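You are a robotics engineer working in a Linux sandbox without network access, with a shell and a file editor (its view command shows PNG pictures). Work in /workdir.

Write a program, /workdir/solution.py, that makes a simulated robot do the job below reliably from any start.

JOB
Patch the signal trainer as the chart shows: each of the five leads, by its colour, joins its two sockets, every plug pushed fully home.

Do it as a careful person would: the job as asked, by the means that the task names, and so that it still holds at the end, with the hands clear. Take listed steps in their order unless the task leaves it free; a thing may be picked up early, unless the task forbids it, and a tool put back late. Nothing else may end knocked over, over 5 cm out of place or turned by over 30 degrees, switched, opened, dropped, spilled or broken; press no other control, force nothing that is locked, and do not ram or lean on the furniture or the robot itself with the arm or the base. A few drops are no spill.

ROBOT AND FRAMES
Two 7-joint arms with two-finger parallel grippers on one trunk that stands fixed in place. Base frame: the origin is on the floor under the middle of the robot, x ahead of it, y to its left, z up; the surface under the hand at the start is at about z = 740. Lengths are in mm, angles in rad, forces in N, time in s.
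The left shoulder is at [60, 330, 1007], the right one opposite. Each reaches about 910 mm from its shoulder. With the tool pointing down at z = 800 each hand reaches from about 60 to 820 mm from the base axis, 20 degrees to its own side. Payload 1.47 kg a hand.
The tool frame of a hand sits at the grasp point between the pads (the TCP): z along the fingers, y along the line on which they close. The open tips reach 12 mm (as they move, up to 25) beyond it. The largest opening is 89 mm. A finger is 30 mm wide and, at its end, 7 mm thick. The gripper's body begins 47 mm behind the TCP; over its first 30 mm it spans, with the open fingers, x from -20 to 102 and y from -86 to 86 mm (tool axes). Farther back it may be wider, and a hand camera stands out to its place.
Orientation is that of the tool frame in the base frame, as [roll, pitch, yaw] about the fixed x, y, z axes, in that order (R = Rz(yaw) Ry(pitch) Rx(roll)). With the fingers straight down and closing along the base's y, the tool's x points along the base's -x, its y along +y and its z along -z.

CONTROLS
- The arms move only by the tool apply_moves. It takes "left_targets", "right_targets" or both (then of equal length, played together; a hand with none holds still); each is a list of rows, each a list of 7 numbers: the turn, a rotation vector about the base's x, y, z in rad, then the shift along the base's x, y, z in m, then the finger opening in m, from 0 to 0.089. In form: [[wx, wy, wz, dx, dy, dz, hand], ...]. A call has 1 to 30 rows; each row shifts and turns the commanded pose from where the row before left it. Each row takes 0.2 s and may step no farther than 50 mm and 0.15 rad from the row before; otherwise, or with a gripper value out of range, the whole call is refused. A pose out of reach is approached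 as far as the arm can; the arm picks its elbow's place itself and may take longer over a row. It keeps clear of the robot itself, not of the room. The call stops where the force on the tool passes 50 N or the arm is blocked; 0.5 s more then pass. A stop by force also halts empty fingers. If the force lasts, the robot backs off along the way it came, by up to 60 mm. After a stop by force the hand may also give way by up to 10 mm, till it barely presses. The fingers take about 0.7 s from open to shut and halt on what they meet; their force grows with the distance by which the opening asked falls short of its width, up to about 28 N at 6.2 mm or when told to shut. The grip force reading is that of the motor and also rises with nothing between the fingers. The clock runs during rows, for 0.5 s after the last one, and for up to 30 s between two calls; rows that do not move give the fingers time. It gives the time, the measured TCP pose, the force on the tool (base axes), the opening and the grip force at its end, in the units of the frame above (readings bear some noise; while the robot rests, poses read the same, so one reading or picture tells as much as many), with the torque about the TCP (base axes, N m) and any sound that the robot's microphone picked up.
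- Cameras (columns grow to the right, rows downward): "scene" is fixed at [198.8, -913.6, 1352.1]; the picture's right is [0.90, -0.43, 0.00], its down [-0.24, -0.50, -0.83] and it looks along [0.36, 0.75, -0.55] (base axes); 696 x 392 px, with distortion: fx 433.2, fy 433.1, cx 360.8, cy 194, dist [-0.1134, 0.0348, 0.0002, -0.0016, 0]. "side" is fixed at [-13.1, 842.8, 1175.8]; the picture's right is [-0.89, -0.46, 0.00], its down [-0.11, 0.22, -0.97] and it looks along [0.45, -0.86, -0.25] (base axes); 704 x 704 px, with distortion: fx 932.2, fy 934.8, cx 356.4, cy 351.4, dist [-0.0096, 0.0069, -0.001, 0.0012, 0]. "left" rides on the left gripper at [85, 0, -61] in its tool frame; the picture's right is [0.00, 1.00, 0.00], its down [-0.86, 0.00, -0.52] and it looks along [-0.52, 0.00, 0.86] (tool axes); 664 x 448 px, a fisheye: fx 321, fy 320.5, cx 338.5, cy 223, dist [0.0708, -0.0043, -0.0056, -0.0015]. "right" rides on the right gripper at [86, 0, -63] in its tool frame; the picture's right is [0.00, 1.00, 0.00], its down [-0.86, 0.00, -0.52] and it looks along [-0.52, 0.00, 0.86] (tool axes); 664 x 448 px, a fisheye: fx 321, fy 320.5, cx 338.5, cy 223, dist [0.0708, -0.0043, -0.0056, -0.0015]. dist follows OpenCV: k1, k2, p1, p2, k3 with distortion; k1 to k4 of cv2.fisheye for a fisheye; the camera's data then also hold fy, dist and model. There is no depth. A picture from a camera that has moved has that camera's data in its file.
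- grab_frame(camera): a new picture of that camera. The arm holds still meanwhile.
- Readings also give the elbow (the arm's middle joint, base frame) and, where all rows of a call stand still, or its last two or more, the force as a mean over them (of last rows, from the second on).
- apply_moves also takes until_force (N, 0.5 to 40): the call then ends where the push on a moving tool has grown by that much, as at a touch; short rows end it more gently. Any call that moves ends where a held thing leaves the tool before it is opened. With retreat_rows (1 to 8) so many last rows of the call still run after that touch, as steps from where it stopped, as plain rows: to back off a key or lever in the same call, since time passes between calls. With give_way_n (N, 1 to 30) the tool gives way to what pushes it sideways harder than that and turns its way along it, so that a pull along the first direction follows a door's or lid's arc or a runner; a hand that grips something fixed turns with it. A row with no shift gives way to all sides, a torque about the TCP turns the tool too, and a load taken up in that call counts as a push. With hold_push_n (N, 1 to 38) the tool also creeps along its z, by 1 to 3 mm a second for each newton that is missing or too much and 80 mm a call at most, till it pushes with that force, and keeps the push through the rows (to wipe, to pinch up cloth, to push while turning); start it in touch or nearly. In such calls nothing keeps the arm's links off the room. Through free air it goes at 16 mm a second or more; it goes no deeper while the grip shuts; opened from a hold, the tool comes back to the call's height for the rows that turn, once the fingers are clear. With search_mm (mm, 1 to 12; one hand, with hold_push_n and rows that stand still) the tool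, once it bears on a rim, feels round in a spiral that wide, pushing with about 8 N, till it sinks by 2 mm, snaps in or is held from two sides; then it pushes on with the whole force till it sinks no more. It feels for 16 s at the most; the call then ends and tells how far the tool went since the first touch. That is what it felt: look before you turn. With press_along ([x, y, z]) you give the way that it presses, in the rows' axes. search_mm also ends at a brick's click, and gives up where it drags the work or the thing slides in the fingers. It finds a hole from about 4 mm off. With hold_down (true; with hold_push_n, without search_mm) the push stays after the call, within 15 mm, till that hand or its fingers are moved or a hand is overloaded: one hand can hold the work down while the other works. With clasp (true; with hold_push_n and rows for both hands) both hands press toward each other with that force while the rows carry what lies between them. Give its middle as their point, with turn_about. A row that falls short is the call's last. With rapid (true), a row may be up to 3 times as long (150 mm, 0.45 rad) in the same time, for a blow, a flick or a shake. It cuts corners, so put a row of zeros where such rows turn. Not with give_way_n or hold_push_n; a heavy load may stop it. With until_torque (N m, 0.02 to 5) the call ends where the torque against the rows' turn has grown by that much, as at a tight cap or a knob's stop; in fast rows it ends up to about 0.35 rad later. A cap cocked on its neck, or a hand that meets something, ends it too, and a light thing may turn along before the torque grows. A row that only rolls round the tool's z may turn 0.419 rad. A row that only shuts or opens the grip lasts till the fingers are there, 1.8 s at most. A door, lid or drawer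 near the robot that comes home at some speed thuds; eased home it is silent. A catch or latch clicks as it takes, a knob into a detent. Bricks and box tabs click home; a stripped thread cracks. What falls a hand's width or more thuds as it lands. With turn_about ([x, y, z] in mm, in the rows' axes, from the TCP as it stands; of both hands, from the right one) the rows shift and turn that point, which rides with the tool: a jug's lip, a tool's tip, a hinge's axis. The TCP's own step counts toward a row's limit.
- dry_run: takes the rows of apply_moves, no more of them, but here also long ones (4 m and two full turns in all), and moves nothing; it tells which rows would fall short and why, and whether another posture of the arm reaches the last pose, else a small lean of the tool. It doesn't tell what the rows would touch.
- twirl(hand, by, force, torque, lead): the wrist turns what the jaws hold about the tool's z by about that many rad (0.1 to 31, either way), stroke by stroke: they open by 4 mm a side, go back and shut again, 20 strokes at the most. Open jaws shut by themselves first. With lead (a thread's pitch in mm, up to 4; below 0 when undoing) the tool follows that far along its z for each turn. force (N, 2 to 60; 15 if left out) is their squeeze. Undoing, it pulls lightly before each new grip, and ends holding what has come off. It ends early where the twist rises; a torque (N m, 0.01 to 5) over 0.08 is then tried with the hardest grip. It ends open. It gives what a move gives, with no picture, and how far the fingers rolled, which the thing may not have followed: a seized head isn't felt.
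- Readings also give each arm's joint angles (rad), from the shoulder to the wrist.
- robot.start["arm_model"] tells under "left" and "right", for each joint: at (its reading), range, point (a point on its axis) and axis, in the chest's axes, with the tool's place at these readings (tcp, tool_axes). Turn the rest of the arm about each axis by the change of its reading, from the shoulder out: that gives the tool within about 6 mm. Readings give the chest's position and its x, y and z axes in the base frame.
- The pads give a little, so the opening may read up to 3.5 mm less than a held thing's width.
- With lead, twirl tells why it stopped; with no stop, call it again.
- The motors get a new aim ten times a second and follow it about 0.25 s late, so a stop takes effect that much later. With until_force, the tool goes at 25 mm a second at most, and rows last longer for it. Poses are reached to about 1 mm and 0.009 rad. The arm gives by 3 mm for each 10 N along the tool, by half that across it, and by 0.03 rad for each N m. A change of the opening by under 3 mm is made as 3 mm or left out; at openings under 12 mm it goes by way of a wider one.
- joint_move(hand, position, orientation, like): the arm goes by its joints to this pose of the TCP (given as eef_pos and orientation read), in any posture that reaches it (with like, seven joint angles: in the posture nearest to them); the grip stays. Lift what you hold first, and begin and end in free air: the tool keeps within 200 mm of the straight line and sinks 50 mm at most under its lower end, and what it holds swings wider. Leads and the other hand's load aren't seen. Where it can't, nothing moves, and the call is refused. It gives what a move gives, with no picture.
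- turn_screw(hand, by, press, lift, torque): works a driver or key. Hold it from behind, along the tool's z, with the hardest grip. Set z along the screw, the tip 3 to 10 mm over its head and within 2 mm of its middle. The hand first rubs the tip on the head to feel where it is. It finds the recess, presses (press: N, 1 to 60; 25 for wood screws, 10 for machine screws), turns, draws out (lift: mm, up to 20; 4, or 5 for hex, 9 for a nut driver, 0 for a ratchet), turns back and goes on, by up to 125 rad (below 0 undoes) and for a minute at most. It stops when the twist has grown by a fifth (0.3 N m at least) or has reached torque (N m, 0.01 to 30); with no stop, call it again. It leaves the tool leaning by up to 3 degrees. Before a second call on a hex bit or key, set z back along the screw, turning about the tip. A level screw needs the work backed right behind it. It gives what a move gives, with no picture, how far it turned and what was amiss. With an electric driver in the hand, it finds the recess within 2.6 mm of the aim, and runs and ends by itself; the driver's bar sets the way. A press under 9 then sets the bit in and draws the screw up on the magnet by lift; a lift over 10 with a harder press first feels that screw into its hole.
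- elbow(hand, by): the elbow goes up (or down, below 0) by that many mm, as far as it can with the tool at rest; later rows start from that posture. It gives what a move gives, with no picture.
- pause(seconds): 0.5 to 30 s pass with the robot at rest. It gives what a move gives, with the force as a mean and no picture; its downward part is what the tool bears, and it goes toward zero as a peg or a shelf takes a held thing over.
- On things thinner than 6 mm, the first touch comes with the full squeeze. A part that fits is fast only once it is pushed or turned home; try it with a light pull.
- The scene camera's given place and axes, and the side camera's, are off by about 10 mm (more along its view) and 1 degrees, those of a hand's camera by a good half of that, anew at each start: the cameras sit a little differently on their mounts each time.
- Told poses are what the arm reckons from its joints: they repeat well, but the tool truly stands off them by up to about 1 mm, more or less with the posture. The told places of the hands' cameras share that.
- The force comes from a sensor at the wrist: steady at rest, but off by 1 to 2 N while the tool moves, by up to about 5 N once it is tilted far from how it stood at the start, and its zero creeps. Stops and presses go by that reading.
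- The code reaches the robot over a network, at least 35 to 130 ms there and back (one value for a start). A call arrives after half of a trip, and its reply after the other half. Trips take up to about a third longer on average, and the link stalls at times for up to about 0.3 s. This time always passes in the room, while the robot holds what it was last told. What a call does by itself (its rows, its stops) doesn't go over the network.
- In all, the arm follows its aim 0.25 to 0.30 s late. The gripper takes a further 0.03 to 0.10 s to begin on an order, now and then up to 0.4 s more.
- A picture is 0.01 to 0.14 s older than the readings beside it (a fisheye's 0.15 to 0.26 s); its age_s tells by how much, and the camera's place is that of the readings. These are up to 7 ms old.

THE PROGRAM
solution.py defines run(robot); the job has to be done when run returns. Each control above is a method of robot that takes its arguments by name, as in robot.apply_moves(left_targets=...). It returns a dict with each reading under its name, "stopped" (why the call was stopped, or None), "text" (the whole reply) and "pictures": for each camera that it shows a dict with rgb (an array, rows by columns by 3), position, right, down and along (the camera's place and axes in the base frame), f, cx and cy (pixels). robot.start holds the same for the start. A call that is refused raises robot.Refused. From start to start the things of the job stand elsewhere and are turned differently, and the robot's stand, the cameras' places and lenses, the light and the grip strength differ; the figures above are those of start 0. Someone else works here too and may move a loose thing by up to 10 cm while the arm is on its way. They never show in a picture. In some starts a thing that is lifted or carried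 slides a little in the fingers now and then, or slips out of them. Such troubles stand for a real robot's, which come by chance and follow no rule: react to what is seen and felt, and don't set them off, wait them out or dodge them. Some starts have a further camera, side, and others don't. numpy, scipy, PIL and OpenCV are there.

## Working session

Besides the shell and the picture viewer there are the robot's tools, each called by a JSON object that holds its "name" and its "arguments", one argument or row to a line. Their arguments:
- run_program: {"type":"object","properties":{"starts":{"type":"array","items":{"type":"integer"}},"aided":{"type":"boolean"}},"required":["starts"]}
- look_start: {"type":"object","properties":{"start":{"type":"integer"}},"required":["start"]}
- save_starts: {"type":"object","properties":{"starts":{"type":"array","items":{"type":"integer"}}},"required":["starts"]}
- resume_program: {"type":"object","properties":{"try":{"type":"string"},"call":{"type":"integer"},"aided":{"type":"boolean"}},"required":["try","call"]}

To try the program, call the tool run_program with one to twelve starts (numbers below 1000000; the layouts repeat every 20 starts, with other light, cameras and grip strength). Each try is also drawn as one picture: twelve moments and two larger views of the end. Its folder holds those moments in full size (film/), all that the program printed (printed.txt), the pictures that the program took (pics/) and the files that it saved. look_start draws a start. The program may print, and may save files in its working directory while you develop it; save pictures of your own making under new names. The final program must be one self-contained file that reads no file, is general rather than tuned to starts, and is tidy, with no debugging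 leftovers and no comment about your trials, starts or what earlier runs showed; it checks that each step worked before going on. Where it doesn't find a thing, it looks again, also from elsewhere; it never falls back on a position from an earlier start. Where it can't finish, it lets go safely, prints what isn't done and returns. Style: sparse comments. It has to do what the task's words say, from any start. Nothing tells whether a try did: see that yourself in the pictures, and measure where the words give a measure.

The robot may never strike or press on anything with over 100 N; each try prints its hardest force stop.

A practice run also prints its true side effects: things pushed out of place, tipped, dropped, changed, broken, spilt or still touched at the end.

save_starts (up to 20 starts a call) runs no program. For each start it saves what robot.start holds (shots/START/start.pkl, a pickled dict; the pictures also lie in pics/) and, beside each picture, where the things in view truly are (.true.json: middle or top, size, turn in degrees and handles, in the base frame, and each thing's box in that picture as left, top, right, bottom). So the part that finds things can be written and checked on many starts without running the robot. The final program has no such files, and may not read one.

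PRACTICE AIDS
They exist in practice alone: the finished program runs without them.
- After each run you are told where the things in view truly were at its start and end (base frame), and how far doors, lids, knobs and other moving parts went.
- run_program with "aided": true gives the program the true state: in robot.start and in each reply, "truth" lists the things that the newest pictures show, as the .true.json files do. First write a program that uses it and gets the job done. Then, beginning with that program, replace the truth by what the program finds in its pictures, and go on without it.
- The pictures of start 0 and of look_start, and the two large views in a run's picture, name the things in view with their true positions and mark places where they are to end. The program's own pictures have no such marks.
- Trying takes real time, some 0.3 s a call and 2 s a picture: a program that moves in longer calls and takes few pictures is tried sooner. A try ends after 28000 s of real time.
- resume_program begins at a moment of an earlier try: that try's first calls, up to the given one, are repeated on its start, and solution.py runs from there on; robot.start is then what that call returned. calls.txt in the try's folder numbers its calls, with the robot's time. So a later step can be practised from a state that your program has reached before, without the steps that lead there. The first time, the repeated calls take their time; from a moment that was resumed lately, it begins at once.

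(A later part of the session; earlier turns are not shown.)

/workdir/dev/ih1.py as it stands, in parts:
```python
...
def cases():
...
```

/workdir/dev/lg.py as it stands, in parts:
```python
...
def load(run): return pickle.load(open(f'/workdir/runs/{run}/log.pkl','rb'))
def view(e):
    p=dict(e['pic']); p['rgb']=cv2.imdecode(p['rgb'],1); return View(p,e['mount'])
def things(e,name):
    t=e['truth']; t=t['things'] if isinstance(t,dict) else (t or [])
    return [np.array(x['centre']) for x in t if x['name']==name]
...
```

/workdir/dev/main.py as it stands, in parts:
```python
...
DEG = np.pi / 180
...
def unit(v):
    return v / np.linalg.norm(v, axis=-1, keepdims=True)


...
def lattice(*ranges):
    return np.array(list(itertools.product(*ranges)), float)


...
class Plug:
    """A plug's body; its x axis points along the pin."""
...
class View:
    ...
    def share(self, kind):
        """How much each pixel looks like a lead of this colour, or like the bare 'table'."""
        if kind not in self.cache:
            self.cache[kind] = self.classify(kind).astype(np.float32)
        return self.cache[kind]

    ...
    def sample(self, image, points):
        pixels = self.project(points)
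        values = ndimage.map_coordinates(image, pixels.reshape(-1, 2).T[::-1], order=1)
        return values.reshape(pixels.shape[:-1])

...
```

View /workdir/view/a.png

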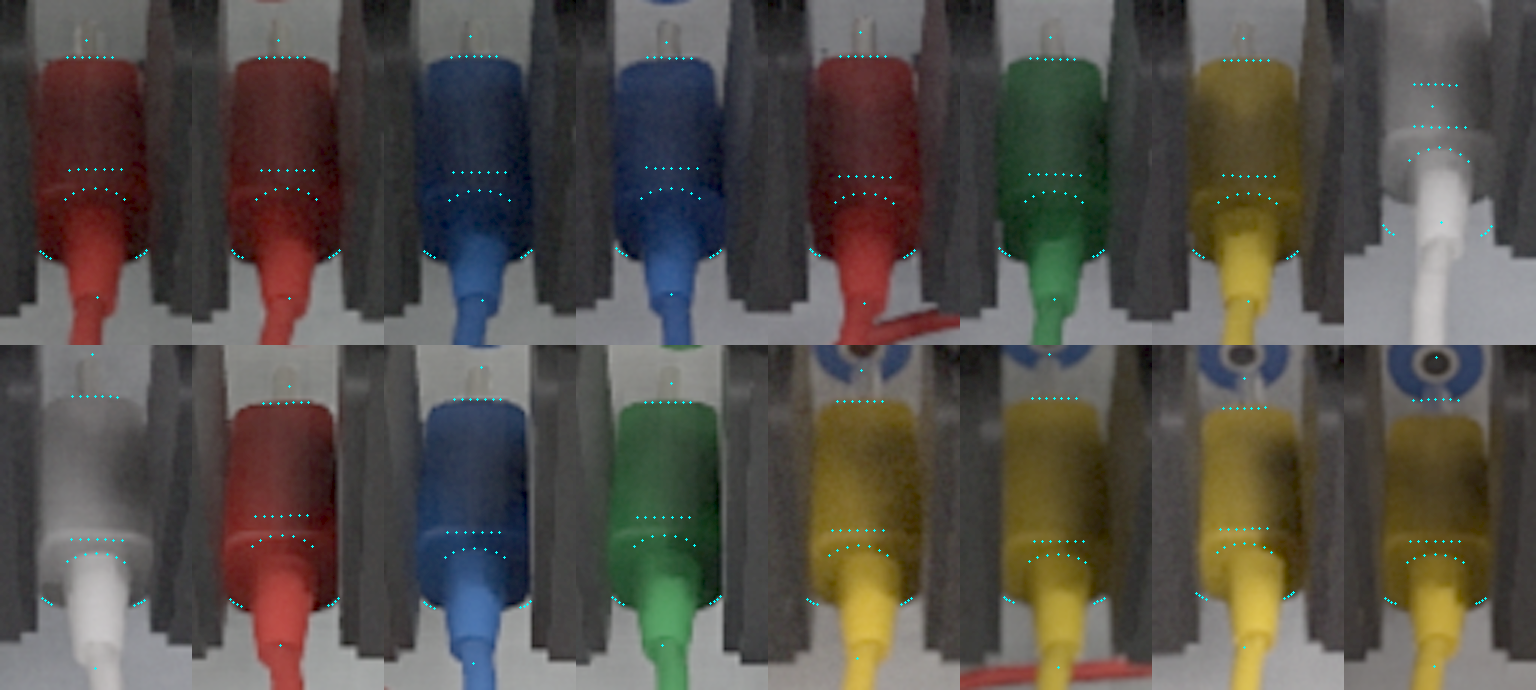

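```bash
cd /workdir/dev; cat > ih2.py <<'E'
from ih1 import *
def pose_in_hand(view, plug, width):
    if plug.colour == 'white':
        cue = np.log(view.image) @ np.float32([3, -1, -3])
    else:
        cue = view.share(plug.colour)
    half, across, turn = width / 2, np.linspace(-3, 3, 13), np.r_[-55:-20:5, 55:20:-5] * DEG
    front = lattice([12], across, [half - 0.3]), np.array([0, 0, 0.9])
    out = np.stack([0 * turn, np.sin(turn), -np.cos(turn)], 1)
    rear = lattice([-12], np.sign(turn) * 3.5, [3.6 - half]) + 3.3 * out, 0.9 * out
    sideways = unit(np.cross(plug.at - view.at, plug.axes[:, 1]))
    slides, tilts = np.arange(-7, 7, 0.15), np.arange(-24, 15) * DEG
    middles = plug.at + slides[:, None] * sideways
    axes = plug.axes @ Rotation.from_rotvec(np.outer(tilts, [0, -1, 0])).as_matrix()
    steps = []
    for edge, normal in front, rear:
        inside, outside = (view.sample(cue, middles[:, None, None] + (edge + side * normal) @ axes.transpose(0, 2, 1)).mean(-1) for side in (-1, 1))
        steps.append((inside - outside).clip(0))
    score = np.sqrt(steps[0] * steps[1])
    i, j = np.unravel_index(score.argmax(), score.shape)
    return slides[i], tilts[j]/DEG, score[i, j], steps[0][i,j], steps[1][i,j]
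if __name__=='__main__':
  for run,i,e,held,col in cases():
    v=view(e); p=Plug(col,e['at']+e['axes']@held,0); p.axes=e['axes']@np.diag([-1,1,-1.])
    print(run[2:],i,col,held,e['width'],'s %.1f t %.0f  %.2f %.2f %.2f'%pose_in_hand(v,p,e['width']))
E
python3 ih2.py
```

```text
1_start0 17 red [-8.8  0.  20.2] 14.7 s 0.4 t -2  0.72 1.00 0.52
1_start0 44 red [-8.2  0.  19.2] 14.4 s 1.0 t -2  0.74 1.00 0.55
1_start0 49 blue [-7.9  0.  20.2] 14.4 s 0.5 t 7  0.61 1.00 0.37
1_start10 9 blue [-7.5  0.  19.8] 14.4 s 0.8 t -2  0.80 1.00 0.64
1_start10 16 blue [-7.5  0.  22.1] 15.2 s 1.7 t -5  0.74 1.00 0.55
1_start10 21 red [-7.9 -0.  20. ] 14.4 s 0.7 t 0  0.74 1.00 0.55
1_start10 30 red [-7.8  0.  19.7] 14.4 s 0.1 t 3  0.90 1.00 0.82
1_start10 35 green [-8.7  0.  19.2] 14.4 s 4.0 t -24  0.44 0.99 0.20
1_start10 40 green [-8.6 -0.  19.9] 14.4 s -0.2 t 8  0.63 0.98 0.41
1_start10 45 yellow [-8.   0.  19.1] 14.4 s 0.7 t 3  0.98 0.98 0.97
1_start10 50 yellow [-8.8  0.  19.5] 14.4 s 0.2 t 4  0.92 0.99 0.85
1_start10 55 white [-8.   0.  19.4] 14.4 s -0.2 t 8  0.43 0.24 0.75
1_start10 60 white [-8.  -0.  19.4] 14.4 s -2.5 t 9  0.40 0.19 0.85
1_start13 8 red [-7.6 -0.  19.3] 14.4 s 0.4 t 1  0.92 1.00 0.84
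1_start13 21 red [-8.3  0.  19.9] 14.4 s 1.9 t -12  0.69 0.98 0.48
1_start7 9 red [-7.9 -0.  19.8] 14.8 s -0.7 t 5  0.78 1.00 0.61
1_start7 16 red [-7.9  0.  19.1] 14.3 s 0.7 t 1  0.67 0.99 0.45
1_start7 21 blue [-7.9 -0.  19.8] 14.3 s 0.7 t 1  0.76 1.00 0.58
1_start7 29 blue [-8.2  0.  19.6] 14.3 s -0.7 t 6  0.79 1.00 0.62
1_start7 36 green [-8.1  0.  19.4] 14.3 s -0.1 t 7  0.66 1.00 0.44
1_start7 43 green [-7.7 -0.  19.8] 14.3 s 0.1 t 7  0.72 1.00 0.52
1_start7 50 yellow [-7.8 -0.  19.1] 14.3 s -0.4 t 7  0.83 1.00 0.69
2_start1 9 yellow [-7.8 -0.  19.1] 14.3 s 1.0 t 6  0.92 0.99 0.85
2_start10 9 yellow [-8.3  0.  19.8] 14.4 s 0.1 t 6  0.98 1.00 0.96
2_start12 8 yellow [-9.1 -0.  19.8] 14.3 s -0.1 t 8  0.97 0.97 0.97
2_start16 8 yellow [-8.4  0.  19.6] 14.4 s -0.1 t 4  1.00 1.00 0.99
2_start19 9 yellow [-8.4 -0.  20.2] 14.3 s 0.2 t 9  0.89 0.98 0.80
2_start3 9 yellow [-8.4  0.  20. ] 14.3 s 1.4 t 8  0.92 1.00 0.85
2_start4 10 yellow [-8.8  0.  20. ] 14.4 s 0.1 t 4  1.00 1.00 1.00
2_start6 9 yellow [-8.4  0.  19.1] 14.4 s -0.4 t 4  1.00 1.00 0.99
```

```bash
cd /workdir/dev; cat > jumps.py <<'E'
from lg import *
import glob,os
def T(e):
    t=e['truth']; t=t['things'] if isinstance(t,dict) else (t or []); d={}
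    for x in t:
        if 'centre' in x: d.setdefault(x['name'],[]).append(np.array(x['centre']))
    return d
for d in sorted(glob.glob('../runs/'+sys.argv[1]+'*')):
    run=os.path.basename(d)
    if not os.path.exists(d+'/log.pkl'): continue
    L=load(run); last={}; out=[]; picked=False
    for i,e in enumerate(L):
        if e['tag'] in('insert','set_down','_experiment','line_up'): picked=True
        for n,ps in T(e).items():
            lead='patch' in n
            if n in last and not (lead and picked) and len(ps)<=len(last[n]):
                dd=max(min(np.linalg.norm(p-q) for q in last[n]) for p in ps)
                if dd>5: out.append(f'{i}/{e["tag"]} {n} {dd:.0f}')
                if len(ps)==len(last[n]): last[n]=ps
            else: last[n]=ps
    print(run,out[:8])
E
python3 jumps.py 01; python3 - <<'E'
from ih1 import *
for run,i,e,held,col in cases():
    ps=things(e,col+' patch plug'); p=min(ps,key=lambda p:np.linalg.norm(p-e['at']))
    print(((p-e['at'])@e['axes']-held+[3,0,0]),end=' ')
E
```

```text
[ 0.6 -0.1 -0.1] [ 0.5 -1.  -0.7] [-0.1 -0.3 -0.5] [-0.7 -0.1 -0.3] [-1.2 -0.1 -0.7] [-0.7  0.3 -0.4] [-0.3 -0.3 -0. ] [-0.4 -0.2 -0.2] [-0.3 -0.4 -0.1] [-0.9 -0.2  0.1] [0.3 0.3 0.1] [ 0.4 -0.2 -0.8] [ 3.1 -0.3  0.3] [ 0.3 -0.1  0.1] [ 0.5  0.3 -2.9] [ 1.2 -0.2  0.2] [-0.3 -0.1 -1.2] [-0.4 -0.5  0.1] [-0.  -0.2  0.2] [-0.8 -0.8 -0.1] [-0.4  0.2 -0.3] [ 1.3 -0.4  0. ] [ 0.1  0.1 -0.7] [0.3 0.3 0. ] [-0.3  0.1 -0.1] [-0.7  0.3 -0.5] [-1.1  0.2  0.6] [-0.3  0.8  0.1] [-0.3 -0.3 -0.6] [0.6 0.  0.4] Traceback (most recent call last):
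  File "/workdir/dev/jumps.py", line 13, in <module>
    if e['tag'] in('insert','set_down','_experiment','line_up'): picked=True
       ~^^^^^^^
TypeError: list indices must be integers or slices, not str
```

```bash
cd /workdir/dev; python3 jumps.py '01[12]'; grep -B12 -A3 "PIC 60 insert" ../runs/011_start10/log.txt | cut -c1-170
```

```text
011_start0 ['8/survey blue patch lead 38', '8/survey blue patch plug 87', '11/survey red patch lead 27', '11/survey red patch plug 71', '11/survey blue patch lead 14', '11/survey blue patch plug 14', '13/survey red patch lead 29', '13/survey red patch plug 40']
011_start10 ['62/survey signal trainer 21']
011_start13 ['23/survey signal trainer 15']
011_start7 []
012_start1 ['9/run yellow patch lead 63', '9/run yellow patch plug 222', '11/run yellow patch lead 18', '11/run yellow patch plug 36', '13/run yellow patch lead 18', '13/run yellow patch plug 36', '15/run yellow patch lead 21', '15/run yellow patch plug 35']
012_start10 ['9/run yellow patch lead 93', '9/run yellow patch plug 226', '11/run yellow patch lead 18', '11/run yellow patch plug 36', '13/run yellow patch lead 21', '13/run yellow patch plug 35', '15/run yellow patch lead 21', '15/run yellow patch plug 35']
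012_start12 ['8/run yellow patch lead 114', '8/run yellow patch plug 224', '10/run yellow patch lead 20', '10/run yellow patch plug 34', '12/run yellow patch lead 22', '12/run yellow patch plug 35', '13/run yellow patch plug 6', '14/run yellow patch lead 22']
012_start16 ['8/run yellow patch lead 91', '8/run yellow patch plug 203', '10/run yellow patch lead 17', '10/run yellow patch plug 34', '12/run yellow patch lead 19', '12/run yellow patch plug 35', '13/run yellow patch plug 6', '14/run yellow patch lead 22']
012_start19 ['9/run yellow patch lead 77', '9/run yellow patch plug 225', '11/run yellow patch lead 17', '11/run yellow patch plug 35', '13/run yellow patch lead 19', '13/run yellow patch plug 34', '15/run yellow patch lead 22', '15/run yellow patch plug 35']
012_start3 ['9/run yellow patch lead 266', '9/run yellow patch plug 172', '11/run yellow patch lead 15', '11/run yellow patch plug 35', '13/run yellow patch lead 15', '13/run yellow patch plug 36', '15/run yellow patch lead 12', '15/run yellow patch plug 34']
012_start4 ['10/run yellow patch lead 66', '10/run yellow patch plug 231', '12/run yellow patch lead 13', '12/run yellow patch plug 35', '14/run yellow patch lead 16', '14/run yellow patch plug 34', '16/run yellow patch lead 18', '16/run yellow patch plug 35']
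012_start6 ['9/run yellow patch lead 91', '9/run yellow patch plug 150', '11/run yellow patch lead 15', '11/run yellow patch plug 35', '13/run yellow patch lead 17', '13/run yellow patch plug 35', '15/run yellow patch lead 21', '15/run yellow patch plug 35']
     #265 PIC 59 pick
     < plan = Grip(sq=True,turn=0,lean=0,w=24,z=766.6,held=None)  
     #266 t442 r n1 [ 237.  -341.4  885.3] F [-0.2  0.1 -0.2] w 24.4 J [ 0.1 -0.1 -0.7]  
     #267 t448 r n4 [ 236.1 -341.   783.1] F [-0.1  0.  -0.1] w 24.4 J [ 0.7 -1.3 -0. ] {'until_force': 6} 
     #268 t449 r n1 [ 237.1 -341.4  782.1] F [-0.3 -0.1 -0.3] w 24.4 J [ 0.7 -1.3 -0. ]  
     #269 t451 r n8 [ 237.  -341.5  766.4] F [-0.2  0.1 -0.2] w 24.4 J [ 0.7 -1.4  0. ] {'until_force': 2.5} 
     #270 t453 r n3 [ 237.  -341.5  766.4] F [-0.2  0.2 -0.1] w 14.4 J [ 0.7 -1.4  0. ]  
   < pick = Grip(sq=True,turn=0,lean=0,w=24,z=766.6,held=[-8.  -0.  19.4])  
   #271 t454 r n3 [ 237.1 -341.6  885.3] F [ 0.1  0.1 -0.4] w 14.4 J [ 0.8 -0.8  0. ]  
   > insert  Grip(sq=True,turn=0,lean=0,w=24,z=766.6,held=[-8.  -0.  19.4]) 11
     #272 t461 r n30 [ 500.7 -436.5  885.2] F [ 0.   0.1 -0.2] w 14.4 J [ 1.  -1.2  2.8]  
     #273 t462 r n5 [ 500.1 -436.3  804.7] F [ 0.2  0.2 -0.6] w 14.4 J [ 0.8 -1.   2.6]  
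     #274 PIC 60 insert
     < track_panel = [11] [ 566.4 -245.7  785.5] -2.06  
     #275 t464 r n4 [ 515.4 -436.   806. ] F [ 0.   0.2 -0.2] w 14.4 J [ 0.7 -1.   2.6]  
     #276 PIC 61 insert
```

```bash
cd /workdir/dev; grep -A22 "PIC 22 insert" ../runs/011_start13/log.txt | cut -c1-420; grep -n "search_mm" ../runs/011_start13/calls.txt | cut -c1-600; python3 - <<'E'
from lg import *
L=load('011_start13')
for i in range(18,26): print(i,things(L[i],'signal trainer'),things(L[i],'red patch plug'))
E
```

```text
     #116 PIC 22 insert
     < track_panel = [0, 1, 2, 3, 4, 5, 6] [ 573.  -199.4  785.8] -0.46  
     #117 t200 r n2 [533.8 -40.9 805. ] F [-0.3 -0.2 -0.3] w 14.4 J [ 0.7 -0.2 -2.7]  
     #118 t201 r n2 [534.9 -41.9 806.2] F [-0.2 -0.2 -0.2] w 14.4 J [ 0.7 -0.2 -2.7]  
     #119 t202 r n2 [533.5 -40.9 805.9] F [-0.2 -0.2 -0.3] w 14.4 J [ 0.7 -0.2 -2.7]  
     #120 t204 r n8 [537.5 -40.4 804.9] F [-0.5  0.1  0. ] w 14.4 J [ 0.7 -0.2 -2.7] {'until_force': 7} stopped in row 7 (right hand): TOUCH
     #121 t216 r n3 [541.6 -40.9 810. ] F [-8.1 -0.2  0.9] w 14.4 J [ 0.7 -0.2 -2.7] {'hold_push_n': 9, 'search_mm': 5} the right tool went since the first touch: [3.9, -0.6, 5.4] | stopped in row 3 (right hand): it sank and bears again, or is held from two sides; the commanded pose is now the measured one
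     #122 t219 r n11 [548.5 -39.7 806.6] F [-18.5  -2.8   3.1] w 14.4 J [ 0.7 -0.2 -2.7]  
     #123 t220 r n2 [548.3 -39.9 806.3] F [-4.6  1.4 -2.6] w 14.4 J [ 0.7 -0.2 -2.7]  
   < insert = False  
   #124 t221 r n2 [550.5 -39.6 892.3] F [-8.  -1.4  6.1] w 14.4 J [ 0.7 -0.2 -2.7]  
   > set_down  Grip(sq=True,turn=0,lean=0,w=24,z=766.6,held=[-8.3  0.  19.9])
     < free_spot = red[ 433.1 -133.5  747. ]@77/0.00  
     #125 t228 r n30 [ 453.4 -125.   882.4] F [ 0.3  0.2 -0.1] w 14.4 J [ 1.1 -0.6  1.4]  
     #126 t230 r n8 [ 434.  -141.5  882. ] F [-0.1  0.1 -0.2] w 14.8 J [ 1.1 -0.6  2.3]  
     #127 t231 r n3 [ 430.6 -141.9  799.2] F [-0.2  0.4  0. ] w 14.8 J [ 1.2 -0.7  2.1]  
     #128 t233 r n13 [ 431.3 -142.2  785.3] F [-0.8 -0.5  2.1] w 14.4 J [ 1.1 -0.6  2.1] {'until_force': 2.5} stopped in row 7 (right hand): TOUCH
     #129 t234 r n3 [ 431.3 -141.3  785.2] F [-0.1  0.1  0. ] w 24.4 J [ 1.1 -0.6  2.1]  
     #130 t236 r n3 [ 430.8 -141.4  885.3] F [-0.2  0.1 -0.1] w 24.4 J [ 1.2 -0.7  2.3]  
   < set_down = None  
 < patch_one = None  
 > survey 
   #131 t238 r n10 [ 403.1 -197.9 1009.7] F [-0.4  0.3 -0.5] w 24.4 J [ 1.  -0.6  3.1]  
18 [] [array([ 431., -101.,  749.]), array([ 563., -251.,  786.])]
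19 [array([ 629., -199.,  795.])] [array([410., -84., 750.]), array([ 563., -251.,  786.])]
20 [] [array([410., -84., 750.]), array([ 563., -251.,  786.])]
21 [] [array([525., -40., 789.]), array([ 563., -251.,  786.])]
22 [] [array([541., -42., 789.]), array([ 563., -251.,  786.])]
23 [array([ 615., -203.,  795.])] [array([ 433., -160.,  750.]), array([ 553., -259.,  786.])]
24 [array([ 615., -203.,  795.])] [array([ 433., -160.,  750.]), array([ 553., -259.,  786.])]
25 [array([ 615., -203.,  795.])] [array([ 415., -215.,  751.]), array([ 553., -259.,  786.])]
```

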